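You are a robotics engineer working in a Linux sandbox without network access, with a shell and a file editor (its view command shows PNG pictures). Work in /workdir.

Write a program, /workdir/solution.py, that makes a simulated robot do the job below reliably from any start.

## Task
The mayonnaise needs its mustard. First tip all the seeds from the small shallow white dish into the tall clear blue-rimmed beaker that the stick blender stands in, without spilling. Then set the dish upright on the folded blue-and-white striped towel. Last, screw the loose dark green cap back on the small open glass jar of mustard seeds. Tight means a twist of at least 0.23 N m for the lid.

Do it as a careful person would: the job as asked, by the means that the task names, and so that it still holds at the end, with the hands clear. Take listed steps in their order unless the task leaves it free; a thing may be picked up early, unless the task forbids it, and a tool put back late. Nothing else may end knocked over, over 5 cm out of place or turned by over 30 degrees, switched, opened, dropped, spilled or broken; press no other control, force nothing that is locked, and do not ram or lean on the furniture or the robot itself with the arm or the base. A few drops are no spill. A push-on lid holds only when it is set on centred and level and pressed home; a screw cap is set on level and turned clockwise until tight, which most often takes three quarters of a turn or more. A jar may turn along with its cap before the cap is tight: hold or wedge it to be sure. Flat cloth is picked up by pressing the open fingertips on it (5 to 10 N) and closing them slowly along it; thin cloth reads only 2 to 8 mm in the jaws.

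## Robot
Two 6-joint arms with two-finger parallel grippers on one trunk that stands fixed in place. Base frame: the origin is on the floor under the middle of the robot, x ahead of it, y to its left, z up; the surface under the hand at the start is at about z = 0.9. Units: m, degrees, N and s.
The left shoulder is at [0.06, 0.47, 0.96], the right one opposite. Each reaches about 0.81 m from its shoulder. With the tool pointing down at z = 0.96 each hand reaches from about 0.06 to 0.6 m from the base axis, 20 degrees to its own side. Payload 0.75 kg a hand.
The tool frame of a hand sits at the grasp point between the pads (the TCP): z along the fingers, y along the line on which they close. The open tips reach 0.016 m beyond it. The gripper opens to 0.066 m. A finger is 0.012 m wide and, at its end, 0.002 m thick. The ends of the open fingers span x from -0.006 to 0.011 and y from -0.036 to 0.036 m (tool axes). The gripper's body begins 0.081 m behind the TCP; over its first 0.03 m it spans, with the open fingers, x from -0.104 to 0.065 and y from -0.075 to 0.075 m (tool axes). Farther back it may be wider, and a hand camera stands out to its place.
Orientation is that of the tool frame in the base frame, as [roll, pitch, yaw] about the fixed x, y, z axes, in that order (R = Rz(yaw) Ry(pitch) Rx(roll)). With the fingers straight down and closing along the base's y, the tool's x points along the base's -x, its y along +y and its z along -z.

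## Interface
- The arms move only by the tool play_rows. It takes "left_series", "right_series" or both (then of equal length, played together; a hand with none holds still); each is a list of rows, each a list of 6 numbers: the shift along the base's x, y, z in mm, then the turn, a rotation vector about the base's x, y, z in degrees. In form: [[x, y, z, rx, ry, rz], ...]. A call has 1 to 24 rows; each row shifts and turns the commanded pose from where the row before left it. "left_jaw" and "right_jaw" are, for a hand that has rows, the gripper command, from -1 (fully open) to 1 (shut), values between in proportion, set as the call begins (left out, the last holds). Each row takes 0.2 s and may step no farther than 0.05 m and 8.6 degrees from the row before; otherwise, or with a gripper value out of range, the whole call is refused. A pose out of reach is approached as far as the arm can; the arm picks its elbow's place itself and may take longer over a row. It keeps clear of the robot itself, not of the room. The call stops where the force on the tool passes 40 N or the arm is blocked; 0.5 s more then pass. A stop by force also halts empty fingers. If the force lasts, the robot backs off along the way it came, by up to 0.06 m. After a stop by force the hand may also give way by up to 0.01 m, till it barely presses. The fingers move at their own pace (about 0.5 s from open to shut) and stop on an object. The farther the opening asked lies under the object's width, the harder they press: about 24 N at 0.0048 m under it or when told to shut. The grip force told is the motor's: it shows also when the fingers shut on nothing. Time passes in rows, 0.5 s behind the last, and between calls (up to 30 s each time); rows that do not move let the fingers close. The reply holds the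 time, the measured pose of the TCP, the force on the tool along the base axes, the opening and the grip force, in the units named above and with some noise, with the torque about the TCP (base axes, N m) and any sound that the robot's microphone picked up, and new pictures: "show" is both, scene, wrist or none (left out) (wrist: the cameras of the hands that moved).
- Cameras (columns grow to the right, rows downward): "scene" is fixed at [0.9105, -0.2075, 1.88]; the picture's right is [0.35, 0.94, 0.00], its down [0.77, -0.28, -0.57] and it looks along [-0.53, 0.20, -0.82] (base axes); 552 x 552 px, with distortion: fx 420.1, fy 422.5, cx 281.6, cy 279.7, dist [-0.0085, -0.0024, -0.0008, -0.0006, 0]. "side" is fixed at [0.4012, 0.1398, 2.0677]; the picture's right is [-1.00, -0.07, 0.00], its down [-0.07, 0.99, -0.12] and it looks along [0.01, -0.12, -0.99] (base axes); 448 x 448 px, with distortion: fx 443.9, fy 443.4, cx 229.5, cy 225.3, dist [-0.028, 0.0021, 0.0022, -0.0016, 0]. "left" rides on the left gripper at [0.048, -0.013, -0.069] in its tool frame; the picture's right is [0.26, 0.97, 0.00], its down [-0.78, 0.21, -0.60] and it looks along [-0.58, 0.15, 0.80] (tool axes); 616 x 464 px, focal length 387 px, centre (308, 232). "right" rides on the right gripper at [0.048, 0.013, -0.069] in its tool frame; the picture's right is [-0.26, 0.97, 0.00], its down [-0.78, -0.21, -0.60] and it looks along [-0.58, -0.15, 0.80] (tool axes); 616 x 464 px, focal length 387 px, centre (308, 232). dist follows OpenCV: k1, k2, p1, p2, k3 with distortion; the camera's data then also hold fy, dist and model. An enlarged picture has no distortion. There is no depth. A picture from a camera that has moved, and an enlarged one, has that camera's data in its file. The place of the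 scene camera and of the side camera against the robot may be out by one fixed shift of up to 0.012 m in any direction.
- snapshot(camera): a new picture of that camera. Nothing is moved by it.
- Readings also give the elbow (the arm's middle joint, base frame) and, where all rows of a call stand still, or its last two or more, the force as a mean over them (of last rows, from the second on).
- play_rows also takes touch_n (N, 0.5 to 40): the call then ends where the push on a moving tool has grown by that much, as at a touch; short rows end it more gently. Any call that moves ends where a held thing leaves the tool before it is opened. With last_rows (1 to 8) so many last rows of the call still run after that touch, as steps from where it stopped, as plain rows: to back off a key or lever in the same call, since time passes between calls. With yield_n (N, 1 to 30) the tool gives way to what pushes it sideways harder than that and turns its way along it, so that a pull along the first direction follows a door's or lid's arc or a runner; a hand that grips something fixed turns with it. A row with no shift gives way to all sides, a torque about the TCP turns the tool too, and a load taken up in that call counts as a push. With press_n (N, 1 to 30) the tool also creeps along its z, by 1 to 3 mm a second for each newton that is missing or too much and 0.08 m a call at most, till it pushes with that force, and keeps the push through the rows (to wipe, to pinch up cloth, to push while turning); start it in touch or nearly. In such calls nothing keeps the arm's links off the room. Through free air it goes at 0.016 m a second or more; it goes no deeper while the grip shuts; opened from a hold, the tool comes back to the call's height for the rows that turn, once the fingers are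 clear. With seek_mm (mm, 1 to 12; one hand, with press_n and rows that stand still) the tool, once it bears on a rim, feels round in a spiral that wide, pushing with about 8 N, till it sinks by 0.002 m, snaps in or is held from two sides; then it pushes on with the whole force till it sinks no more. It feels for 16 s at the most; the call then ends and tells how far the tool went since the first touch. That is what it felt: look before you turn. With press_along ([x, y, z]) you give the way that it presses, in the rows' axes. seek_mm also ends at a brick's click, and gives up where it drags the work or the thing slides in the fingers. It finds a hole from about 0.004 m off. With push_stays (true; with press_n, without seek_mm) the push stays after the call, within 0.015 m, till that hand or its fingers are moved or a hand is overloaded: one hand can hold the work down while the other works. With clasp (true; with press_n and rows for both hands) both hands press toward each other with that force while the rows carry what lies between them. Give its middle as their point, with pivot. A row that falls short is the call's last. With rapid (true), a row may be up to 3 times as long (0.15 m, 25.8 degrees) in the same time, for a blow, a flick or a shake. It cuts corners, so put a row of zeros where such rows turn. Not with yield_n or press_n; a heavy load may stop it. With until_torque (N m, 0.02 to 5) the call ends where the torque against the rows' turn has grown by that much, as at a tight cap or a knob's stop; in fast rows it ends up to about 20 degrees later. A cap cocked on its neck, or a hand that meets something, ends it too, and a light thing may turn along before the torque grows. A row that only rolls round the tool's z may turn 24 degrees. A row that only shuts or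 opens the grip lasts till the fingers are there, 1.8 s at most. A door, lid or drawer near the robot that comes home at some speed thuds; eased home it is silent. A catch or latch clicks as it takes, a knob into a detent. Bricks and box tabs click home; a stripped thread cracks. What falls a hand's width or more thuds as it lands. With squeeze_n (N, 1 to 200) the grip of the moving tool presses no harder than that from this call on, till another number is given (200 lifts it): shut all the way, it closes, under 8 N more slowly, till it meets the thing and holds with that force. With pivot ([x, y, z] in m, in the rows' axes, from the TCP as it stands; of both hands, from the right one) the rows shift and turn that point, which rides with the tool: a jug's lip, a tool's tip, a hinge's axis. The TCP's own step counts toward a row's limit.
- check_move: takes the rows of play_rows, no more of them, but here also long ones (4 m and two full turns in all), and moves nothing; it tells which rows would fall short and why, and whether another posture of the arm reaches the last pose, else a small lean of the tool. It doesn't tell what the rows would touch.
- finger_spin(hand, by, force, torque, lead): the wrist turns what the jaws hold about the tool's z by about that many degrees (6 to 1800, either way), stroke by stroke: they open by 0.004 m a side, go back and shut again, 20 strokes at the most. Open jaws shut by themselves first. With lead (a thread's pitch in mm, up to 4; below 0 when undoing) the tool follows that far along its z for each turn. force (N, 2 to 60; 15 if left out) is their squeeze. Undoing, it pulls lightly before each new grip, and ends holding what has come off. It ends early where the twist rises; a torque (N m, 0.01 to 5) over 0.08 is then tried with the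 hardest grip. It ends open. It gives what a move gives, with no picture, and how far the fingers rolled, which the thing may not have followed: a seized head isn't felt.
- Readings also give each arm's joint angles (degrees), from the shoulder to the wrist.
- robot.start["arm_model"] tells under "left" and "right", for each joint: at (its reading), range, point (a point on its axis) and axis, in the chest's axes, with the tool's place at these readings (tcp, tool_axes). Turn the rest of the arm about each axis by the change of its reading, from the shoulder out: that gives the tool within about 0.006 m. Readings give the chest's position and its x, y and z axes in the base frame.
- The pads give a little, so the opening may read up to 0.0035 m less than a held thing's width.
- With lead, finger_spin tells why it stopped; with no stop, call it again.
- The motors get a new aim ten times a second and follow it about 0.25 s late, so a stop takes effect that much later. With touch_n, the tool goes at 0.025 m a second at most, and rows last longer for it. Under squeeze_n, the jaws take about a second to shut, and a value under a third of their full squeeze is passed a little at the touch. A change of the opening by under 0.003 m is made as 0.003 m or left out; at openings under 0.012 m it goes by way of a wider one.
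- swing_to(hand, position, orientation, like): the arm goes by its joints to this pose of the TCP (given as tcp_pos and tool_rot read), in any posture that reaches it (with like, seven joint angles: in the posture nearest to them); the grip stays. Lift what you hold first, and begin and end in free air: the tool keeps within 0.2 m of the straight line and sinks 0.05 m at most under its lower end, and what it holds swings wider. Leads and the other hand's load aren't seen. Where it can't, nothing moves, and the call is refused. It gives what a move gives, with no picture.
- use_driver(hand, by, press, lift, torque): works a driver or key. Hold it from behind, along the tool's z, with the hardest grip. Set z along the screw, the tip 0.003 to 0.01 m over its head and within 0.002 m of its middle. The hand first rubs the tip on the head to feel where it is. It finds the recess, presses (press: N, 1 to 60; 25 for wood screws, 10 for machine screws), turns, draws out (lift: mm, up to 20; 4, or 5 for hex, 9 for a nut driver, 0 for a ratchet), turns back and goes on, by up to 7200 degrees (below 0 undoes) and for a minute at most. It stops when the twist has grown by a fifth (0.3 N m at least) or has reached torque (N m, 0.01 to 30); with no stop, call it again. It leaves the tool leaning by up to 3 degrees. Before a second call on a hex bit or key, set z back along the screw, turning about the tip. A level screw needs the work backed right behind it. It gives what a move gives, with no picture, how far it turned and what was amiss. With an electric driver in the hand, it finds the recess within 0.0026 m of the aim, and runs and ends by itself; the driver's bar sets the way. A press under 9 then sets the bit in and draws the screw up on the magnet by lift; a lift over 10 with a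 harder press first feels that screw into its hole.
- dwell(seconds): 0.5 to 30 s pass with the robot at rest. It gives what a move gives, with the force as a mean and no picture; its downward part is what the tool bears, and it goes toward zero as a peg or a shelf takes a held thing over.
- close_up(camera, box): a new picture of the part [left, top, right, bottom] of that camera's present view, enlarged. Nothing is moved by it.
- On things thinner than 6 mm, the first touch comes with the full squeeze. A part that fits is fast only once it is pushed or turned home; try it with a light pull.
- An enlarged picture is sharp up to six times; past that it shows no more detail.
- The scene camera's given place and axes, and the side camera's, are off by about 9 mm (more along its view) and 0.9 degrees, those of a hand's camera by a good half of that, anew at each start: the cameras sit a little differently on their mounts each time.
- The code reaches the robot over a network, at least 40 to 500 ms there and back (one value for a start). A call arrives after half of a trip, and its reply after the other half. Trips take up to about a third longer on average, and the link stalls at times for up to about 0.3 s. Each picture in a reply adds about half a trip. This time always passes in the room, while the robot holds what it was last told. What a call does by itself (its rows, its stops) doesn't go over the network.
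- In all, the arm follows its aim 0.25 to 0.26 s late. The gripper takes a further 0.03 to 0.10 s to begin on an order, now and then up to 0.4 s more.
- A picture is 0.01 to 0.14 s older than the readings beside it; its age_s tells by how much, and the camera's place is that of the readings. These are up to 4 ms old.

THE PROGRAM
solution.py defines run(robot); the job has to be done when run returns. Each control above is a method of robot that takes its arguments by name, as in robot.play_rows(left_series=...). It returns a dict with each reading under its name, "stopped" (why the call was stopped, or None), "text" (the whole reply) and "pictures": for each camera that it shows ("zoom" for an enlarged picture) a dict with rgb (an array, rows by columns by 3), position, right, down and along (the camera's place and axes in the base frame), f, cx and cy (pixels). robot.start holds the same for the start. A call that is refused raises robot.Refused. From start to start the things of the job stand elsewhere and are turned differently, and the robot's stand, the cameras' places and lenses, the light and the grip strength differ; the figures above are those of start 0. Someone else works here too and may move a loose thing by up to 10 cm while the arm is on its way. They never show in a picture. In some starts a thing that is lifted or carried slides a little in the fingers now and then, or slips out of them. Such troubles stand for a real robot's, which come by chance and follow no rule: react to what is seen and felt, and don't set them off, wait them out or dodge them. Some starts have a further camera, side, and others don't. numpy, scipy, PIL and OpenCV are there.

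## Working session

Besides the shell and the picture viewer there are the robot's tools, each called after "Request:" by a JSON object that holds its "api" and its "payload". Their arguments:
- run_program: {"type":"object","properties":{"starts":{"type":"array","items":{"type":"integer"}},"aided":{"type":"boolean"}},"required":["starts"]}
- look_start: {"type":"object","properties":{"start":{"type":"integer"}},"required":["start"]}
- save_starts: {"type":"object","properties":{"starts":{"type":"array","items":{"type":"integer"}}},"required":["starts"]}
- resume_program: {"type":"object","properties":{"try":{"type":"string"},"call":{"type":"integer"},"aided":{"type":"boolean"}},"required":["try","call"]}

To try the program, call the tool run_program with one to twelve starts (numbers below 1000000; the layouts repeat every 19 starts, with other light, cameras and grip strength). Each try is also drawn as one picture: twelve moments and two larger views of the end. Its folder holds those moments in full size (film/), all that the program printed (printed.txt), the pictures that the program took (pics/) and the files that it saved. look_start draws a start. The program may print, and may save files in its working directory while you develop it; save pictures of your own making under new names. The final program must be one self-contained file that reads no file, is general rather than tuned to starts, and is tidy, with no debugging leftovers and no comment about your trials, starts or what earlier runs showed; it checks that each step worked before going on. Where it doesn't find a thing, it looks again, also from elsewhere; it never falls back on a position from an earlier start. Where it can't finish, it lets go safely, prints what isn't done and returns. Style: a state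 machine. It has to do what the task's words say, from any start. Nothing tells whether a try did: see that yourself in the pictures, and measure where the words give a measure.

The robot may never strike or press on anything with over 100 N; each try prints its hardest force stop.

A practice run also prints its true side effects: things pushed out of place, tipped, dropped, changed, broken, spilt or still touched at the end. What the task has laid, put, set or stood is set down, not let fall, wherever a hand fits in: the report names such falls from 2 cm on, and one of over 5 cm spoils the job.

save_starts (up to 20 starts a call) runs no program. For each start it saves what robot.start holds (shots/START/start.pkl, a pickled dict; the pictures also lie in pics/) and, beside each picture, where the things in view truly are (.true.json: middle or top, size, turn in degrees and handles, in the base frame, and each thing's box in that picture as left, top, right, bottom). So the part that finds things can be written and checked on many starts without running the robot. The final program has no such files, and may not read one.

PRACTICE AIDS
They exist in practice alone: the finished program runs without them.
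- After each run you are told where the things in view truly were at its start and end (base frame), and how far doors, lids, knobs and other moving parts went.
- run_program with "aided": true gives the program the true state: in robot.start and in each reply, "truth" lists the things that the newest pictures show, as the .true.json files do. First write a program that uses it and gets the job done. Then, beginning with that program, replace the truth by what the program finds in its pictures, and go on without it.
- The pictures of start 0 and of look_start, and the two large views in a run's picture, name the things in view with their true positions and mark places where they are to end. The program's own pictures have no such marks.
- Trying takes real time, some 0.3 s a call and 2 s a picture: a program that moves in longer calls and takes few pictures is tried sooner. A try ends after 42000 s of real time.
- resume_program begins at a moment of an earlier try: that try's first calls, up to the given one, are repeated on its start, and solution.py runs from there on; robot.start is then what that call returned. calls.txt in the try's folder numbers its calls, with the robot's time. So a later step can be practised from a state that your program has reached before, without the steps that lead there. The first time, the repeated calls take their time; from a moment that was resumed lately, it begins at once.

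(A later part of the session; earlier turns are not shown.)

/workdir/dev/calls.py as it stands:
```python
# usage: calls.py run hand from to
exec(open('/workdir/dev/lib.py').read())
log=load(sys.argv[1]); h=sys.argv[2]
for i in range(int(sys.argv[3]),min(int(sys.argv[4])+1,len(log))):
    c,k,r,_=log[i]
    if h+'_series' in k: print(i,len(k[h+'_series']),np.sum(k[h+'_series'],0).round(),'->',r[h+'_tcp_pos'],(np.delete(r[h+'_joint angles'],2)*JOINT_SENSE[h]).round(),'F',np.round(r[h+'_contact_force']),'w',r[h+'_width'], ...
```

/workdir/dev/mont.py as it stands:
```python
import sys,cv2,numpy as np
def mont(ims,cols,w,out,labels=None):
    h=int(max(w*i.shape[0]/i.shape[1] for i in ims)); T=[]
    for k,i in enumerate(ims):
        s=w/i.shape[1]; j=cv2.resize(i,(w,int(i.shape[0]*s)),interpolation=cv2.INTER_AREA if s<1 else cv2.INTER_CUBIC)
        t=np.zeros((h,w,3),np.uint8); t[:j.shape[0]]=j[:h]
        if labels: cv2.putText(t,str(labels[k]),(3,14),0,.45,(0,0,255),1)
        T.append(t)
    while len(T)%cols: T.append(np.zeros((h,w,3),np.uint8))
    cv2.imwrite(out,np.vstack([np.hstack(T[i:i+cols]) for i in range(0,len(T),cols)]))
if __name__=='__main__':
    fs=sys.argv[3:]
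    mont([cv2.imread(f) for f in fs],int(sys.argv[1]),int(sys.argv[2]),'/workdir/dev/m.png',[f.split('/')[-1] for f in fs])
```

View /workdir/dev/m.png

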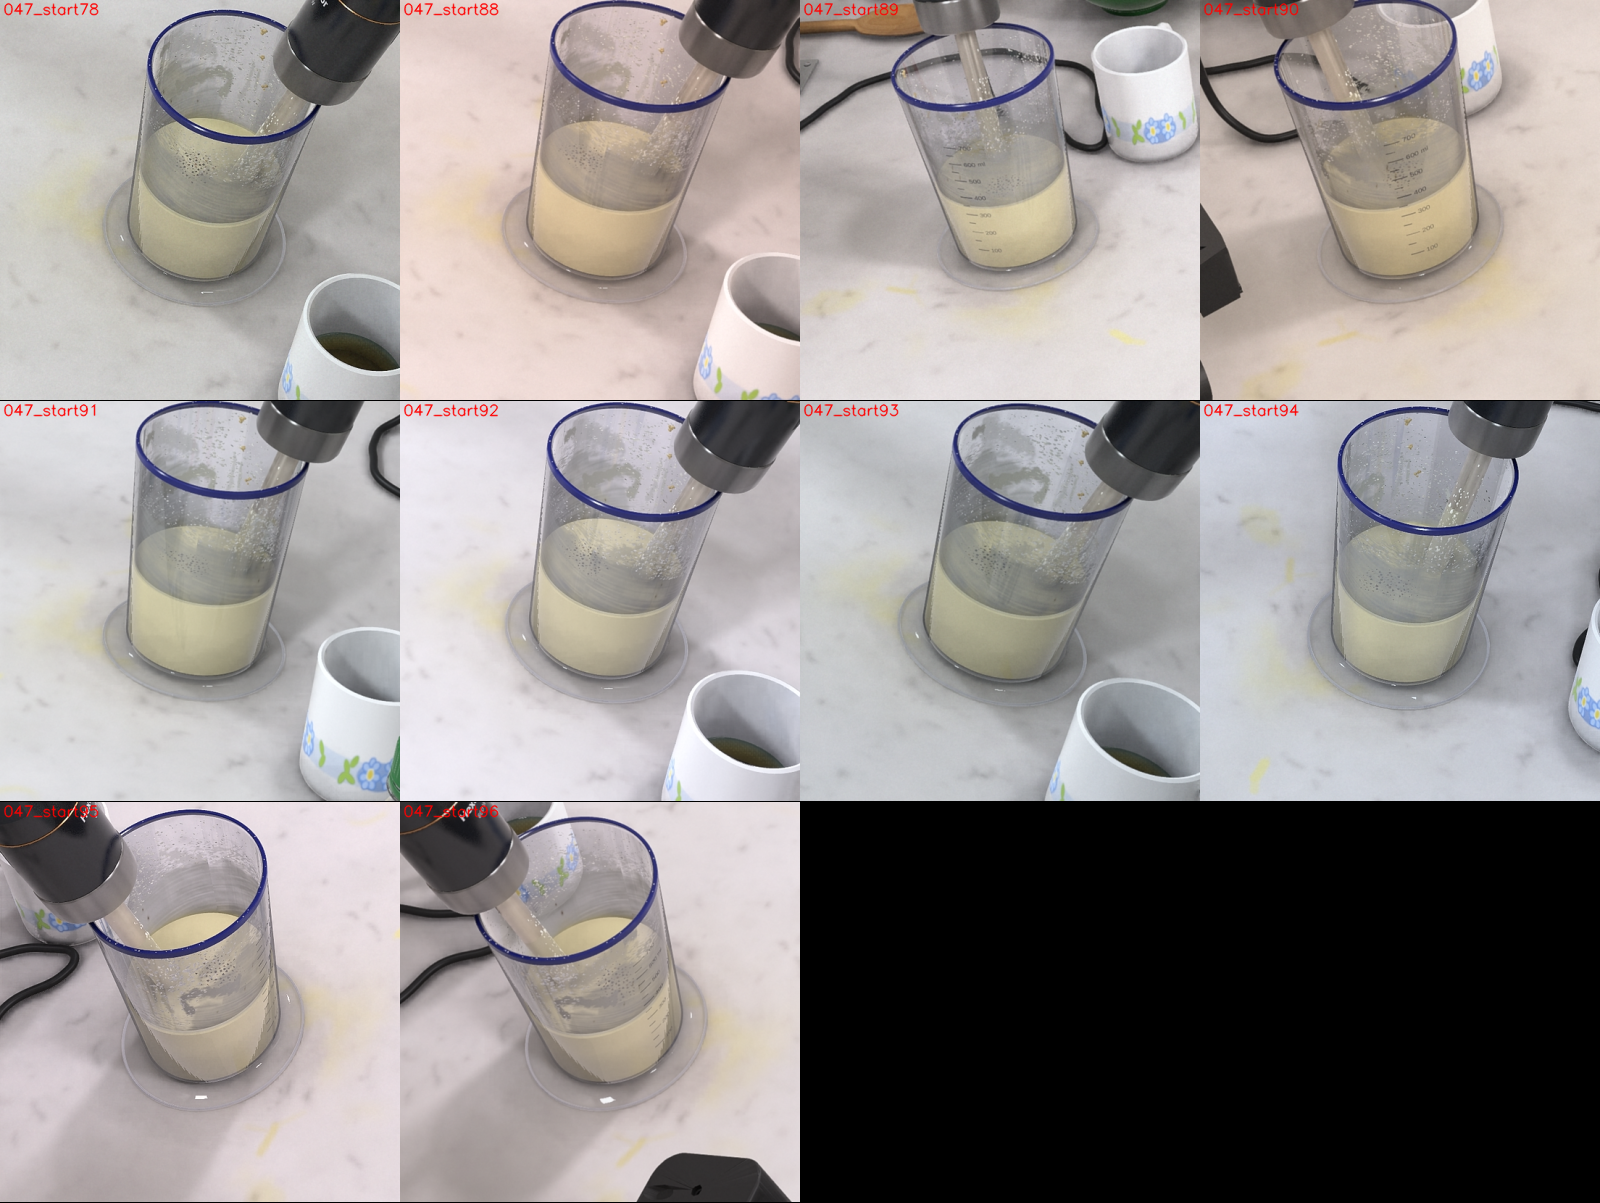

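```bash
cd /workdir && sed -n '97,170p' runs/047_start89/notes.txt | cut -c1-170; python dev/calls.py 047_start89 right 226 266 | cut -c1-200
```

```text
[212] ===== TIGHTEN_CAP t 408.800
[215] on jar m0.98 s1.00 [ 0.1 -0.2 88.8] tilt 1.3 turned 255 sunk 2.4 
[223] twist 0.33 0.32 0.39 0.41
[226] PRINT The cap is tightened with 0.39 N m; it has turned by 261 degrees and sunk by 2.6 mm.
[226] ===== RELEASE_JAR t 435.700
[232] jar in hand m0.85 [23.7 -0.5  2.1] z 0.8861 tool 0.9750 {'lifted': True} 
[240] jar in hand m0.82 [-4.4  0.  -0.3] z 0.9062 tool 0.9660  
[240] ===== RELEASE_JAR t 465.000
[244] jar in hand m0.82 [20.1  0.8  2. ] z 0.8895 tool 0.9740 {'lifted': True} 
[252] jar in hand m0.77 [-3.9 -1.  -0.6] z 0.9057 tool 0.9650  
[252] ===== RELEASE_JAR t 487.500
[256] jar in hand m0.83 [23.7 -0.3  2.6] z 0.8854 tool 0.9726 {'lifted': True} 
[264] jar in hand m0.79 [-1.8 -0.4 -0.2] z 0.9036 tool 0.9651  
[264] ===== RELEASE_JAR t 510.500
[268] jar in hand m0.83 [23.5 -1.3  3.6] z 0.8860 tool 0.9733 {'lifted': True} 
[276] jar in hand m0.79 [-1.2  1.8 -1.5] z 0.9032 tool 0.9645  
[276] ===== RELEASE_JAR t 532.700
[280] jar in hand m0.82 [23.7  1.1  2.4] z 0.8860 tool 0.9726 {'lifted': True} 
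[288] jar in hand m0.75 [-1.1  0.3 -1.8] z 0.9031 tool 0.9661  
[288] ===== RELEASE_JAR t 555.500
[292] jar in hand m0.83 [23.7  0.5  2.6] z 0.8850 tool 0.9733 {'lifted': True} 
[300] jar in hand m0.80 [-2.3  0.5 -0.9] z 0.9041 tool 0.9664  
[300] ===== RELEASE_JAR t 578.100
[304] jar in hand m0.80 [11.8 -0.   1.5] z 0.8977 tool 0.9743 {'lifted': True} 
[312] jar in hand m0.77 [ 3.1 -1.  -2.3] z 0.8991 tool 0.9649  
[312] ===== RELEASE_JAR t 600.400
[315] jar in hand m0.83 [23.7 -1.3  1.3] z 0.8835 tool 0.9705 {'lifted': True} 
[324] jar in hand m0.79 [-1.1  0.9 -1.2] z 0.9030 tool 0.9669  
[324] ===== RELEASE_JAR t 623.000
[327] jar in hand m0.82 [11.7  1.4  1.7] z 0.8950 tool 0.9720 {'lifted': True} 
[335] jar in hand m0.76 [-4.  -0.1 -0.8] z 0.9058 tool 0.9656  
[335] ===== RELEASE_JAR t 643.700
[339] jar in hand m0.83 [13.1 -0.2  0.9] z 0.8963 tool 0.9733 {'lifted': True} 
[347] jar in hand m0.80 [10.9  0.6  1.3] z 0.8907 tool 0.9666  
[347] ===== RELEASE_JAR t 666.100
[351] jar in hand m0.83 [23.5  0.6  2.5] z 0.8858 tool 0.9743 {'lifted': True} 
[362] jar in hand m0.79 [-2.1  1.2 -1. ] z 0.9040 tool 0.9682  
[362] ===== RELEASE_JAR t 694.100
[365] jar in hand m0.85 [11.7  1.   1.1] z 0.8970 tool 0.9752 {'lifted': True} 
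[373] jar in hand m0.78 [-0.9  1.2 -1.2] z 0.9029 tool 0.9659  
[373] ===== RELEASE_JAR t 714.700
[376] jar in hand m0.84 [11.5  0.5  1.2] z 0.8956 tool 0.9714 {'lifted': True} 
[387] jar in hand m0.78 [-2.2  0.4 -1. ] z 0.9041 tool 0.9679  
[387] ===== RELEASE_JAR t 741.000
[390] jar in hand m0.85 [19.7 -0.   2. ] z 0.8893 tool 0.9753 {'lifted': True} 
[398] jar in hand m0.77 [-1.9  0.4 -0.9] z 0.9038 tool 0.9669  
[398] ===== RELEASE_JAR t 762.600
[402] jar in hand m0.83 [23.6  0.2  2.7] z 0.8860 tool 0.9751 {'lifted': True} 
[410] jar in hand m0.78 [-2.6  1.5 -0.6] z 0.9044 tool 0.9655  
[410] ===== RELEASE_JAR t 784.700
[414] jar in hand m0.85 [23.6  1.1  2.9] z 0.8862 tool 0.9739 {'lifted': True} 
[426] jar in hand m0.78 [-1.2  0.4 -1.7] z 0.9032 tool 0.9673  
[426] ===== RELEASE_JAR t 814.200
[430] jar in hand m0.84 [23.3  0.7  2.7] z 0.8864 tool 0.9755 {'lifted': True} 
[438] jar in hand m0.78 [-2.9  0.2  0. ] z 0.9046 tool 0.9658  
[438] ===== RELEASE_JAR t 836.600
[441] jar in hand m0.82 [23.3 -0.1  3.6] z 0.8841 tool 0.9719 {'lifted': True} 
[449] jar in hand m0.77 [-2.6 -0.2 -0.3] z 0.9044 tool 0.9652  
[449] ===== RELEASE_JAR t 857.300
[452] jar in hand m0.83 [11.5 -0.6  1.3] z 0.8960 tool 0.9713 {'lifted': True} 
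[460] jar in hand m0.75 [-2.2  0.5 -0.7] z 0.9040 tool 0.9668  
[460] ===== RELEASE_JAR t 878.100
[463] jar in hand m0.85 [23.3  0.1  2.9] z 0.8835 tool 0.9722 {'lifted': True} 
[474] jar in hand m0.81 [11.6  0.   1.1] z 0.8901 tool 0.9664  
[474] ===== RELEASE_JAR t 904.400
[477] jar in hand m0.83 [11.8 -0.   1. ] z 0.8975 tool 0.9740 {'lifted': True} 
[479] jar in hand m0.85 [23.7 -0.2  2.6] z 0.8868 tool 0.9753 {'lifted': True} 
[482] ===== PARK t 921.000
[487] see dish scene m0.97 s1.00 c0.00 [ 0.334 -0.234  0.918] chi 2
[488] see towel scene m0.61 s0.98 c0.26 [ 0.331 -0.242  0.902] chi 0
[488] PRINT Done: tipping all the seeds into the beaker.
[488] PRINT Done: setting the dish on the towel.
[488] PRINT Done: screwing the cap tight.
[491] END
230 5 [ 0.  0. 24.  1. -1.  0.] -> [0.3505, 0.063, 0.9712] [ 64.  27. 105.  14. -34. -10.] F [  1.   1. -11.] w 0.0408 
231 5 [-0. -0.  6.  0.  0.  0.] -> [0.3503, 0.0628, 0.9774] [ 64.  26. 105.  15. -34. -11.] F [  1.   1. -12.] w 0.0408 
233 6 [  1.  -1. -10.  -1.   0.  -0.] -> [0.3501, 0.0631, 0.9778] [ 64.  26. 105.  15. -33. -11.] F [ 1.  3. -7.] w 0.0416 
234 6 [ 0.  0.  1.  0. -0.  0.] -> [0.3503, 0.0631, 0.9786] [ 64.  26. 105.  15. -33. -11.] F [-0.  2. -4.] w 0.0656 
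235 5 [  1.  -1. -19.  -1.  -0.   0.] -> [0.3514, 0.0632, 0.9815] [ 64.  26. 105.  13. -35. -10.] F [0. 4. 7.] w 0.0656 
236 6 [ -4.   1. -13.  -1.   1.   0.] -> [0.3496, 0.0634, 0.9696] [ 64.  27. 106.  13. -36. -10.] F [1. 0. 4.] w 0.0656 
237 6 [ 2.  0. 10.  1. -0. -0.] -> [0.3494, 0.0632, 0.9685] [ 64.  27. 106.  13. -35.  -9.] F [ 2.  5. -0.] w 0.0416 
238 6 [-0. -0. -1. -0.  0. -0.] -> [0.3494, 0.0631, 0.9684] [ 64.  27. 106.  13. -35.  -9.] F [-1.  1.  1.] w 0.0448 
239 6 [-0. -0. -0.  0.  0. -0.] -> [0.3494, 0.0629, 0.9684] [ 64.  27. 106.  13. -36.  -9.] F [1. 6. 0.] w 0.0412 
241 5 [ 0.  0. 18.  1. -0.  0.] -> [0.349, 0.0623, 0.9688] [ 64.  27. 106.  14. -34. -10.] F [  0.   2. -10.] w 0.0412 
242 5 [-0. -0.  7.  0.  0.  0.] -> [0.3489, 0.0618, 0.9712] [ 64.  26. 106.  14. -33. -10.] F [  2.   2. -12.] w 0.0412 
243 5 [-0. -0.  5.  0.  0.  0.] -> [0.3487, 0.0616, 0.9764] [ 64.  25. 106.  14. -32. -11.] F [  2.   2. -13.] w 0.0412 
245 6 [  0.  -0. -10.  -1.   0.  -0.] -> [0.3488, 0.0617, 0.9778] [ 64.  25. 106.  14. -32. -11.] F [-1.  1. -3.] w 0.0416 
246 6 [ 0.  0.  1.  0. -0.  0.] -> [0.3487, 0.0621, 0.9788] [ 64.  25. 105.  14. -32. -11.] F [ 0. -0. -6.] w 0.0656 
247 6 [ -2.  -1. -19.   0.  -0.   0.] -> [0.3487, 0.0618, 0.9797] [ 64.  26. 106.  13. -36. -10.] F [1. 3. 7.] w 0.0656 
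248 6 [ -1.  -1. -11.  -1.   1.   0.] -> [0.348, 0.0603, 0.9688] [ 64.  27. 106.  13. -36.  -9.] F [2. 2. 4.] w 0.0656 
249 6 [ 2.  0. 10.  1. -0. -0.] -> [0.3479, 0.0599, 0.9674] [ 64.  27. 107.  13. -36. -10.] F [-1. -0.  0.] w 0.0412 
250 6 [ 0. -0. -1. -0.  0. -0.] -> [0.3478, 0.0598, 0.9674] [ 64.  27. 107.  13. -36. -10.] F [0. 4. 1.] w 0.0416 
251 6 [-0. -0. -0.  0. -0.  0.] -> [0.3479, 0.0597, 0.9674] [ 64.  27. 107.  13. -36.  -9.] F [1. 4. 0.] w 0.0408 
253 5 [-0.  0. 18.  1. -0.  0.] -> [0.3473, 0.0589, 0.968] [ 64.  26. 107.  13. -34. -10.] F [  1.   2. -10.] w 0.0408 
254 5 [-0. -0.  7.  0.  0.  0.] -> [0.3473, 0.059, 0.9714] [ 64.  26. 106.  14. -33. -10.] F [  1.   1. -12.] w 0.0408 
255 4 [-0. -0.  4.  0.  0.  0.] -> [0.3472, 0.0586, 0.975] [ 64.  25. 106.  14. -33. -10.] F [  0.   0. -12.] w 0.0408 
257 6 [  0.  -1. -10.  -1.   0.  -0.] -> [0.3489, 0.0582, 0.9783] [ 64.  25. 106.  14. -33. -11.] F [ 3.  3. -7.] w 0.0416 
258 6 [ 0.  0.  2.  0. -0. -0.] -> [0.3487, 0.0583, 0.9782] [ 64.  25. 106.  14. -33. -11.] F [ 3.  4. -5.] w 0.0656 
259 6 [ -3.   1. -20.  -0.   0.   0.] -> [0.3459, 0.0604, 0.9799] [ 64.  26. 107.  12. -36.  -9.] F [1. 4. 6.] w 0.0656 
260 6 [  1.  -2. -12.  -1.   1.  -1.] -> [0.3463, 0.0581, 0.968] [ 64.  26. 107.  13. -36. -10.] F [2. 3. 6.] w 0.0656 
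261 6 [ 1.  0. 10.  1. -0. -0.] -> [0.3476, 0.0575, 0.9675] [ 64.  26. 107.  13. -36.  -9.] F [-1. -2.  1.] w 0.0416 
262 6 [ 1. -0. -1. -0.  0. -0.] -> [0.3475, 0.0575, 0.9675] [ 64.  26. 107.  13. -36.  -9.] F [1. 3. 1.] w 0.0448 
263 6 [ 0. -0. -0. -0.  0.  0.] -> [0.348, 0.0572, 0.9675] [ 64.  26. 107.  13. -36.  -9.] F [-1. -1.  0.] w 0.0412 
265 5 [ 0.  0. 18.  1. -0. -0.] -> [0.3491, 0.0564, 0.9681] [ 64.  26. 107.  14. -35. -10.] F [ 2.  1. -6.] w 0.0412 
266 5 [-0. -0.  7.  0.  0.  0.] -> [0.3494, 0.056, 0.9724] [ 64.  25. 107.  14. -34. -11.] F [  2.   2. -11.] w 0.0412 
```

```bash
cd /workdir && cat dev/lib.py | head -120; ls dev; cat dev/trace.py | head -150
```

```text
import glob,sys,pickle,json
sys.path.insert(0,'/workdir/dev')
for _f in sorted(glob.glob('/workdir/src/*.py')): exec(compile(open(_f).read(),_f,'exec'))
from mont import mont
np.set_printoptions(precision=4,suppress=True,linewidth=200)
def rpose(r,h): return pose(r[h+'_tcp_pos'],Rotation.from_euler('xyz',r[h+'_tool_rot'],degrees=True).as_matrix())
def truth(s):
    T={}
    for f in glob.glob(f'/workdir/shots/{s%19}/pics/*.true.json'):
        for t in json.load(open(f))['things']: T[t['name']]=t
    return {k:np.array(T[n]['centre'][:2]+[.9]) for k,n in NAMES.items()}
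NAMES=dict(dish='dish of mustard seeds',jar='mustard seed jar',cap='lid',beaker='blending beaker',towel='folded tea towel')
def hand_view(r,h,mount,key=None):
    t=rpose(r,h); v=View(r['pictures'][key or h],h); v.frame=t@mount; hide_fingers(v,h,t,r[h+'_width']); v.rgb=r['pictures'][key or h]['rgb']; return v
def mount_of(log,h):
    r=log[0][2]; nom=inverse(rpose(r,h))@View(r['pictures'][h]).given
    sh=[(View(r['pictures'][h]),r[h+'_width']) for t,k,r in log if t in('start','width','home','over') and h in r['pictures'] and r[h+'_width']>.045]
    return camera_mount(h,nom,sh)
def draw(v,rgb,shape,frame,size=None):
    pts,n,e=shape.outline(v,frame); u=v.project(apply(frame,pts)); c=(u.min(0)+u.max(0))/2; q=max(np.ptp(u,axis=0))*.6; k=(size or 300)/2/q
    M=np.array([[k,0,-(c[0]-q)*k],[0,k,-(c[1]-q)*k]]); im=cv2.warpAffine(rgb[...,::-1].copy(),M,(size or 300,)*2,flags=cv2.INTER_CUBIC)
    for p,ee in zip(u[::2]*k+M[:,2],e[::2]): cv2.circle(im,(int(p[0]*16),int(p[1]*16)),14,(0,0,255) if ee<2 else (0,255,0),-1,cv2.LINE_AA,4)
    return im
def load(run):
    d=sorted(glob.glob(f'/workdir/runs/{run}'))[-1]; log=pickle.load(open(d+'/log.pkl','rb'))
    for e in log:
        for p in e[2]['pictures'].values():
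            if p['rgb'].ndim<3: p['rgb']=cv2.imdecode(p['rgb'],1)
    return log
def sheet(ims,cols,width,labels=None):
    out=[]
    H=int(width*max(i.shape[0]/i.shape[1] for i in ims))+1
    for k,i in enumerate(ims):
        i=cv2.resize(np.ascontiguousarray(i[...,::-1]),(width,int(width*i.shape[0]/i.shape[1])),interpolation=cv2.INTER_AREA); i=np.pad(i,((0,H-i.shape[0]),(0,0),(0,0)))
        if labels: cv2.putText(i,str(labels[k]),(3,14),0,.5,(0,0,255),1,cv2.LINE_AA)
        out.append(i)
    while len(out)%cols: out.append(out[0]*0)
    cv2.imwrite('/workdir/dev/m.png',np.vstack([np.hstack(out[i:i+cols]) for i in range(0,len(out),cols)]))
def pics(log,idx): return [list(log[i][2]['pictures'].values())[0]['rgb'] for i in idx]
def overlay(log,i,k=-1,mask=True):
    e=log[i]; p=list(e[2]['pictures'].values())[0]; im=p['rgb'].copy()
    if 'fits' not in e[3]: return im
    n,vf,g,a,fr,m,s=e[3]['fits'][k]; v=View(p); v.frame=vf
    if mask:
        free=cv2.imdecode(e[3]['free'],0); im[cv2.Canny(free,50,100)>0]=(0,255,255)
    pts,_,ed=SHAPES[n].outline(v,fr)
    for u,ee in zip(v.project(apply(fr,pts))[::2],ed[::2]): cv2.circle(im,tuple(np.clip(u,-999,9999).astype(int).tolist()),2,(255,0,0) if ee<2 else (0,200,0),-1)
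    return im
def logged_view(log,i,k=0):
    e=log[i]; c,p=list(e[2]['pictures'].items())[0]; v=View(p,e[1].get('camera')); v.frame=e[3]['fits'][k][1]; v.free=cv2.imdecode(e[3]['free'],0).astype(np.float32)/255; v.rgb=p['rgb']; return v,e[3]['fits'][k][2]
def job_at(run,state,n=0):
    C=pickle.load(open(sorted(glob.glob('/workdir/runs/'+run))[-1]+'/check.pkl','rb')); d=[x for x in map(pickle.loads,C.values()) if x['state']==state][n]
    j=Job.__new__(Job); j.link=Link.__new__(Link); j.link.readings=d['readings']; j.world=World(); j.world.__dict__.update(d['world']); j.__dict__.update(d['job'])
    j.arms={h:Arm(h,j.link,j.world) for h in HANDS}; j.left,j.right=j.arms['left'],j.arms['right']
    for h,a in j.arms.items(): a.__dict__.update(d['arms'][h]); a.load=a.load and Load(*a.load)
    j.eyes=Eyes.__new__(Eyes); j.eyes.__dict__.update(d['eyes'],link=j.link,world=j.world,arms=j.arms); j.dish_arm=j.arms[d['dish_arm']]; return j
base.py
build.sh
calls.py
cams.pkl
e1.py
e10.py
e11.py
e12.py
e13.py
e14.py
e15.py
e16.py
e2.py
e3.py
e4.py
e5.py
e6.py
e7.py
e8.py
e9.py
ed.py
fits.py
fric.pkl
grip.py
helds.pkl
inhand.pkl
inhand_a.pkl
jarcol.pkl
jars.pkl
kin.py
last_good.py
leans.pkl
lib.py
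lint.py
lst.py
m.png
m0.png
m1.png
m_beaker.png
m_cap.png
m_dish.png
m_jar.png
main.py
mont.py
mouths.pkl
n.sh
ov.py
ovs.py
p1.py
p2.py
p3.py
p4.py
p5.py
p6.py
p7.py
p8.py
resume.py
show.py
slide.py
slides.py
slipped.py
spill.py
src_033
src_036
src_046
steps.py
stop_at.py
strokes.py
t1.py
t10.py
t11.py
t2.py
t20.py
t21.py
t22.py
t23.py
t24.py
t25.py
t26.py
t27.py
t28.py
t29.py
t3.py
t4.py
t40.py
t41.py
t42.py
t43.py
t44.py
t45.py
t46.py
t47.py
t5.py
t50.py
t51.py
t52.py
t53.py
t54.py
t55.py
t56.py
t57.py
t58.py
t59.py
t6.py
t60.py
t61.py
t62.py
t63.py
t64.py
t65.py
t66.py
t67.py
t68.py
t69.py
t7.py
t70.py
t71.py
t72.py
t73.py
t74.py
t75.py
t8.py
t80.py
t81.py
t81b.py
t82.py
t82x.py
t83.py
t9.py
t_hold.py
t_jarhand.py
trace.py
truthat.py
x_step.py

# ---- development tracing (not part of the final program) ----
import pickle, time, traceback
np.set_printoptions(precision=4, suppress=True, linewidth=200)
NAMES = dict(dish='dish of mustard seeds', jar='mustard seed jar', cap='lid', beaker='blending beaker', towel='folded tea towel')
def wrapped(a): return (a + 180.0) % 360.0 - 180.0
LOG, TRUE, NOTES = [], {}, []
def note(*a):
    NOTES.append(f'[{len(LOG)-1}] ' + ' '.join(f'{x:.3f}' if isinstance(x, (float, np.floating)) else str(x) for x in a))
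def _truth(r):
    t = r.get('truth')
    if t:
        if isinstance(t, dict):
            t = t.get('things') or [x for v in t.values() for x in (v['things'] if isinstance(v, dict) else v)]
        for x in t:
            for k, n in NAMES.items():
                if x['name'] == n: TRUE[k] = x
_init = Link.__init__
def _i(self, robot):
    _init(self, robot); LOG.append(['start', {}, robot.start, {}]); _truth(robot.start)
Link.__init__ = _i
_call = Link.call
def _c(self, control, **k):
    r = _call(self, control, **k); LOG.append([control, k, r, {}]); _truth(r)
    if r.get('stopped'): note('STOPPED', control, r['stopped'])
    for line in r['text'].split('\n'):
        if 'sound' in line or 'heard' in line: note('SOUND', line)
    return r
Link.call = _c
def finish():
    for e in LOG:
        e[2] = dict(e[2]); e[2]['pictures'] = {c: dict(p, rgb=cv2.imencode('.png', np.asarray(p['rgb']))[1]) for c, p in (e[2].get('pictures') or {}).items()}
    pickle.dump(LOG, open('log.pkl', 'wb')); open('notes.txt', 'w').write('\n'.join(NOTES) + '\n')
```

```bash
cd /workdir && cat src/30_outline.py; grep "jar in hand" runs/047_start88/notes.txt | cut -c1-120
```

```text
# --------------------------------------------------------------------------------------
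# Outline fitting: the pose of a round thing of known size from one picture
# --------------------------------------------------------------------------------------


class Edge(enum.IntEnum):
    OUTER = 0       # the outermost edge of any colour
    TEAL = 1        # dark green inside
    AMBER = 2       # mustard-coloured inside
    BRIGHTER = 3    # brighter outside than inside
    DARKER = 4      # darker outside than inside
    BLUE_LINE = 5   # a thin blue line


class Shape:
    """A solid of revolution: convex parts as (profile, edge), lines as (radius, height, edge, arc)."""

    def __init__(self, radius, height, parts=(), lines=(), is_amber=False):
        self.radius, self.height, self.lines, self.is_amber = radius, height, lines, is_amber
        self.parts = [(np.vstack([ring(r, z, 72) for r, z in profile]), edge) for profile, edge in parts]

    def body(self, frame, count=24):
        return apply(frame, np.vstack([ring(self.radius, z, count) for z in (0, self.height)]))

    def outline(self, view, frame):
        """Points of the outline in the thing's own frame, their normals in the picture, their edges."""
        spacing = self.radius / 14 * view.scale_at(frame[:3, 3])
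        hulls, pieces = [], []
        for cloud, _ in self.parts:
            pixels = view.project(apply(frame, cloud)).astype(np.float32)
            order = cv2.convexHull(pixels, returnPoints=False).ravel()
            order = np.r_[order, order[0]]
            hulls.append((cloud[order], pixels[order]))
        for (corners, pixels), (_, edge) in zip(hulls, self.parts):
            steps = np.diff(pixels, axis=0)
            lengths = np.r_[0, np.cumsum(norm(steps))]
            at = np.linspace(0, lengths[-1], int(np.clip(lengths[-1] / spacing, 30, 200)), endpoint=False)
            points = np.column_stack([np.interp(at, lengths, c) for c in corners.T])
            normals = unit(steps[np.searchsorted(lengths[:-1], at, "right") - 1])[:, ::-1] * [1, -1]
            others = [hull for _, hull in hulls if hull is not pixels]
            bare = [all(cv2.pointPolygonTest(hull, tuple(p), False) < 0 for hull in others)
                    for p in view.project(apply(frame, points))]
            pieces.append((points[bare], normals[bare], edge))
        eye = apply(inverse(frame), view.frame[:3, 3])
        for radius, height, edge, arc in self.lines:
            points = ring(radius, height, 80)
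            pixels = view.project(apply(frame, points))
            normals = unit(np.roll(pixels, -1, 0) - np.roll(pixels, 1, 0))[:, ::-1] * [1, -1]
            normals *= np.sign(np.sum(normals * (pixels - pixels.mean(0))))
            facing = points[:, :2] @ eye[:2] / radius - radius > 0.1 * norm(eye)
            shown = {"all": np.full(80, True), "top": np.full(80, eye[2] > height), "near": facing,
                     "near top": facing & (eye[2] > height)}[arc]
            pieces.append((points[shown], normals[shown], edge))
        return (np.vstack([p for p, _, _ in pieces]), np.vstack([n for _, n, _ in pieces]),
                np.concatenate([np.full(len(p), edge) for p, _, edge in pieces]))


def edge_channel(view, edge):
    """The channel that grows outward across this kind of edge, and a slope that counts as clear."""
    if edge == Edge.TEAL:
        return view.colour[..., 0] - np.maximum(view.teal, 0), 0.025
    if edge == Edge.AMBER:
        return -np.maximum(view.amber, 0), 0.015
    if edge == Edge.BRIGHTER:
        return view.grey, 0.008
    return -view.grey, 0.006


def edge_field(view, edge, sigma):
    """Two layers whose mix, by an outline's normal, tells how well the edge shows at each pixel."""
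    def slopes(image):
        image = 1.3 * (blurred(image, sigma) - blurred(image, 4 * sigma))
        return cv2.Sobel(image, -1, 1, 0) * sigma / 8, cv2.Sobel(image, -1, 0, 1) * sigma / 8

    if edge == Edge.BLUE_LINE:
        line = np.tanh((blurred(view.blue, sigma) - blurred(view.blue, 6 * sigma)) / 0.04)
        return line, 0 * line
    if edge == Edge.OUTER:
        gx, gy = slopes(view.colour)
        power = (gx * gx + gy * gy).mean(2) + 0.008 ** 2
        return (gx * gx - gy * gy).mean(2) / power, (2 * gx * gy).mean(2) / power
    channel, clear = edge_channel(view, edge)
    gx, gy = slopes(channel)
    power = np.hypot(gx, gy) + clear
    return gx / power, gy / power


def edge_mix(edge, normal):
    if edge == Edge.BLUE_LINE:
        return 1.0, 0.0
    if edge == Edge.OUTER:
        return normal[0] ** 2 - normal[1] ** 2, 2 * normal[0] * normal[1]
    return normal


def edge_response(view, edge, pixels, normals, offsets, millimetre):
    """How clearly the edge shows at each offset along each normal; 1 is just clear."""
    def smooth(values, sigma):
        return gaussian_filter1d(values, sigma / (offsets[1] - offsets[0]), axis=1, mode="nearest")

    if edge == Edge.BLUE_LINE:
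        blue = across(view.blue, pixels, normals, offsets)
        return (smooth(blue, max(1.0 * millimetre, 0.7)) - smooth(blue, max(3 * millimetre, 2))) / 0.012
    sigma = max(0.6, (0.4 if edge == Edge.BRIGHTER else 0.15) * millimetre)
    channel, clear = (view.colour, 0.008) if edge == Edge.OUTER else edge_channel(view, edge)
    slope = np.gradient(smooth(across(channel, pixels, normals, offsets), sigma), offsets, axis=1)
    slope *= max(sigma, 1.0) / clear
    if edge != Edge.OUTER:
        return slope
    strength = np.sqrt((slope ** 2).mean(2))
    first, last = (np.array([1.2 + 1.5 * sigma, 3.5 + 3 * sigma]) / (offsets[1] - offsets[0])).astype(int)
    padded = np.pad(strength, ((0, 0), (0, last)), mode="edge")
    beyond = np.max([padded[:, k:k + len(offsets)] for k in range(first, last + 1)], axis=0)
    return strength / (0.7 + 0.6 * beyond)


class Fit:
    """A fitted pose with the share of the outline that is in view and the share of that which matches."""

    def __init__(self, frame, match, shown, information):
        self.frame, self.match, self.shown, self.information = frame, match, shown, information
        self.place, self.axis = frame[:3, 3], frame[:3, 2]


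def best_of(fits):
    return max(fits, key=lambda fit: fit.match * fit.shown ** 0.3)


def refined(view, shape, frame, prior, stiffness, reaches=(3.0, 2.0, 1.2, 0.7, 0.7)):
    """Pull the outline onto the edges nearby; reaches are in millimetres at the thing."""
    millimetre = view.scale_at(apply(frame, shape.height * 0.7 * UP)) / 1000
    probes = np.diag([1e-4] * 3 + [0.05] * 3)
    for reach in reaches:
        reach = max(reach * millimetre, 1.5 * reach + 0.5)
        offsets = np.arange(-2 * reach - 3, 2 * reach + 8, 0.5)
        points, normals, edges = shape.outline(view, frame)
        pixels = view.project(apply(frame, points))
        found, strength = np.zeros((2, len(points)))
        for edge in np.unique(edges):
            these = edges == edge
            response = edge_response(view, edge, pixels[these], normals[these], offsets, millimetre)
            crest = (response >= np.roll(response, 1, 1)) & (response >= np.roll(response, -1, 1))
            merit = crest * np.sqrt(np.maximum(response, 0)) * np.exp(-0.5 * (offsets / reach) ** 2)
            beside = np.abs(offsets - offsets[merit.argmax(1), None]) < 0.6
            found[these], strength[these] = peaks(response * beside, offsets)
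        targets = pixels + normals * found[:, None]
        free = sampled(view.free, pixels) > 0.5
        trust = free * np.clip(strength - 0.5, 0, 1)

        def misses(trial):
            return np.sum((view.project(apply(trial, points)) - targets) * normals, axis=1)

        for _ in range(3):
            miss = misses(frame)
            slopes = np.column_stack([(misses(nudged(frame, p)) - miss) / p.sum() for p in probes])
            weights = trust / (1 + (miss / (0.5 * reach)) ** 2) ** 2 / max(1.5, 0.6 * millimetre) ** 2
            information = slopes.T @ (slopes * weights[:, None])
            pull = slopes.T @ (weights * miss) + stiffness @ change_between(prior, frame)
            frame = nudged(frame, -np.linalg.solve(information + stiffness, pull))
    close = np.abs(misses(frame)) < max(0.9, shape.radius * 22 * millimetre)
    votes = trust * close
    if shape.is_amber:
        # An outline that cuts through the jar's filling has taken the label's edge for the jar's.
        filling = across(view.amber - 0.42 * view.grey, pixels, normals, np.linspace(-2, 2 + millimetre, 5)) > 0
        votes = votes - 2.0 * free * filling.all(1)
    return Fit(frame, votes.sum() / max(free.sum(), 1), free.mean(), information)


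def fitted(view, shape, guess, doubt=0.02, lean=4.0):
    """The best pose of the shape within about doubt (m) and lean (degrees) of the guess."""
    eye = view.frame[:3, 3]
    middle = apply(guess, shape.height * 0.7 * UP)
    scale = view.scale_at(middle)
    stride = max(1, int(round(scale * shape.radius / 30)))
    reach = int(np.clip(doubt * scale / stride, 4, 60))
    pad = 2 * reach + 1
    fields = {}
    for edge in np.unique(shape.outline(view, guess)[2]):
        layers = edge_field(view, edge, max(1.0, 0.0003 * scale))
        fields[edge] = [np.pad(blurred(f * view.free, stride)[::stride, ::stride], pad) for f in layers]
    sight = unit(middle - eye)
    sideways = unit(np.cross(sight, guess[:3, 2] + 1e-3 * X))
    depths = max(1, round(min(doubt / norm(middle - eye), 0.25) / 0.05))
    leans = 5.0 * np.arange(-int(lean / 4), int(lean / 4) + 1)
    candidates = []
    for depth, nod, roll in itertools.product(range(-depths, depths + 1), leans, leans):
        trial = turned_about(guess, middle, turn(nod * sideways + roll * sight))
        trial = shifted(trial, (middle - eye) * (1.05 ** depth - 1))
        points, normals, edges = shape.outline(view, trial)
        cells = np.round(view.project(apply(trial, points)) / stride).astype(int) + pad - reach
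        score = np.zeros((pad, pad), np.float32)
        for (u, v), normal, edge in zip(cells.tolist(), normals.tolist(), edges.tolist()):
            for layer, weight in zip(fields.get(edge, ()), edge_mix(edge, normal)):
                if 0 <= u <= layer.shape[1] - pad and 0 <= v <= layer.shape[0] - pad:
                    score += weight * layer[v:v + pad, u:u + pad]
        shift = (np.array(np.unravel_index(score.argmax(), score.shape))[::-1] - reach) * stride
        aside = (view.rays(view.project(middle) + shift) - sight) * norm(middle - eye) * 1.05 ** depth
        candidates.append((score.max() / len(points), depth, shifted(trial, aside)))
    candidates.sort(key=lambda candidate: -candidate[0])
    order = [depth for _, depth, _ in candidates]
    trials = [trial for i, (_, depth, trial) in enumerate(candidates) if i < 3 or i == order.index(depth)]
    stiffness = np.diag(np.array([doubt] * 3 + [lean] * 3) ** -2.0)
    return best_of(refined(view, shape, trial, guess, stiffness) for trial in trials + [guess])


def fitted_in_hand(view, shape, taken, pinch, play, rocking):
    """The best pose of a held shape. Since it was taken it can only have slid and swung between the fingers."""
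    axes, lever = pinch[:3, :3].T, taken[:3, 3] - pinch[:3, 3]
    slides = np.hstack([axes, 0 * axes]) * np.c_[[0.002, play, 0.002]]
    swings = np.hstack([np.radians(np.cross(axes, lever)), axes]) * np.c_[[rocking, 4.0, rocking]]
    sinking = np.r_[-0.005 * unit(taken[:3, 2] - axes[1] * (axes[1] @ taken[:3, 2])), 0, 0, 0]
    ways = np.vstack([slides, swings, sinking])
    stiffness = 4 * np.linalg.inv(ways.T @ ways)
    starts = [sunk * sinking + aside * slides[1] for sunk in range(4) for aside in (-1.5, 0, 1.5)]
    starts += [sinking + swung * swings[1] for swung in (-2.5, 2.5)]
    fits = [refined(view, shape, nudged(taken, start), taken, stiffness) for start in starts]

    def merit(fit):
        change = change_between(taken, fit.frame)
        return fit.match - 0.001 * change @ stiffness @ change

    return max(fits, key=merit)


def foot_at_height(view, fit, level, z):
    """Where the fitted thing stands if its foot is at height z and its axis shows truly at that level over it."""
    return view.at_height(view.project(apply(fit.frame, level * UP)), z + level) - level * UP


SHAPES = {
    "cap": Shape(0.0195, 0.018, [([(0.01936, 0.0), (0.0186, 0.0165), (0.0176, 0.018)], Edge.TEAL)],
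                 [(0.018, 0.0168, Edge.DARKER, "near top")]),
    "dish": Shape(0.0425, 0.03, [([(0.0236, 0.0), (0.0327, 0.008), (0.0392, 0.017), (0.0425, 0.0275),
                                   (0.0415, 0.0294)], Edge.OUTER)],
                  [(0.0398, 0.0296, Edge.BRIGHTER, "top")]),
    "jar": Shape(0.0215, 0.1, [([(0.0197, 0.0), (0.0216, 0.003), (0.0214, 0.073), (0.0194, 0.078)], Edge.OUTER),
                               ([(0.0175, 0.08), (0.0171, 0.0985), (0.0163, 0.0998)], Edge.OUTER)],
                 [(0.0211, 0.0039, Edge.AMBER, "near")], is_amber=True),
    "beaker": Shape(0.053, 0.154, lines=[(0.0519, 0.153, Edge.BLUE_LINE, "all")]),
}


[102] jar in hand m0.95 [ 1.2  0.2 -2.9] z 0.8986 tool 0.9648  
[105] jar in hand m0.90 [ 0.5  0.2 -2.7] z 0.9053 tool 0.9709 {'lifted': True} 
[107] jar in hand m0.97 [ 0.6  0.2 -2.8] z 0.9121 tool 0.9778 {'lifted': True} 
[109] jar in hand m0.88 [ 0.6  0.1 -2.7] z 0.9116 tool 0.9772 {'lifted': True} 
[111] jar in hand m0.93 [ 0.7  0.2 -2.8] z 0.9115 tool 0.9773 {'lifted': True} 
[122] jar in hand m0.91 [-0.2 -0.5 -0.3] z 0.8997 tool 0.9650  
[232] jar in hand m0.74 [21.1 -0.4  1.8] z 0.8870 tool 0.9737 {'lifted': True} 
[241] jar in hand m0.76 [-3.4 -1.  -1.3] z 0.9030 tool 0.9625  
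[245] jar in hand m0.84 [21.2 -0.6  2.7] z 0.8851 tool 0.9696 {'lifted': True} 
[256] jar in hand m0.67 [-4.  -1.5 -1.3] z 0.9035 tool 0.9636  
[259] jar in hand m0.76 [10.  -1.6  0.6] z 0.8972 tool 0.9715 {'lifted': True} 
[270] jar in hand m0.73 [-1.3  0.4 -1.6] z 0.9009 tool 0.9661  
[274] jar in hand m0.79 [25.2  0.4  3.1] z 0.8821 tool 0.9742 {'lifted': True} 
[283] jar in hand m0.77 [-5.4 -0.5  0.7] z 0.9047 tool 0.9628  
[287] jar in hand m0.83 [24.1 -0.3  4.5] z 0.8816 tool 0.9695 {'lifted': True} 
[298] jar in hand m0.74 [-3.2  0.6 -1.1] z 0.9028 tool 0.9659  
[302] jar in hand m0.82 [11.1  0.4  1.4] z 0.8962 tool 0.9740 {'lifted': True} 
[315] jar in hand m0.75 [-0.6 -0.4 -2.5] z 0.9005 tool 0.9681  
[318] jar in hand m0.85 [21.4 -0.5  2.1] z 0.8846 tool 0.9749 {'lifted': True} 
[327] jar in hand m0.70 [ 1.2 -1.4 -2.5] z 0.8987 tool 0.9634  
[331] jar in hand m0.81 [ 9.1 -1.7  2.1] z 0.8966 tool 0.9700 {'lifted': True} 
[344] jar in hand m0.74 [-3.2 -0.2 -2. ] z 0.9028 tool 0.9639  
[348] jar in hand m0.85 [21.4  0.2  1.9] z 0.8874 tool 0.9734 {'lifted': True} 
[357] jar in hand m0.70 [-2.9 -2.  -1.5] z 0.9025 tool 0.9627  
[361] jar in hand m0.74 [21.2 -1.5  2.8] z 0.8838 tool 0.9684 {'lifted': True} 
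[371] jar in hand m0.79 [-1.  -0.2 -2.3] z 0.9008 tool 0.9636  
[375] jar in hand m0.83 [18.7  0.2  1.4] z 0.8888 tool 0.9717 {'lifted': True} 
[384] jar in hand m0.82 [11.2  0.   2. ] z 0.8880 tool 0.9650  
[388] jar in hand m0.81 [11.4 -0.1  2. ] z 0.8943 tool 0.9715 {'lifted': True} 
[390] jar in hand m0.85 [11.  -0.1  2.3] z 0.8975 tool 0.9743 {'lifted': True} 
[392] jar in hand m0.84 [11.3  0.   2.1] z 0.8982 tool 0.9753 {'lifted': True} 
[394] jar in hand m0.83 [21.3  0.1  3.2] z 0.8897 tool 0.9768 {'lifted': True} 
```

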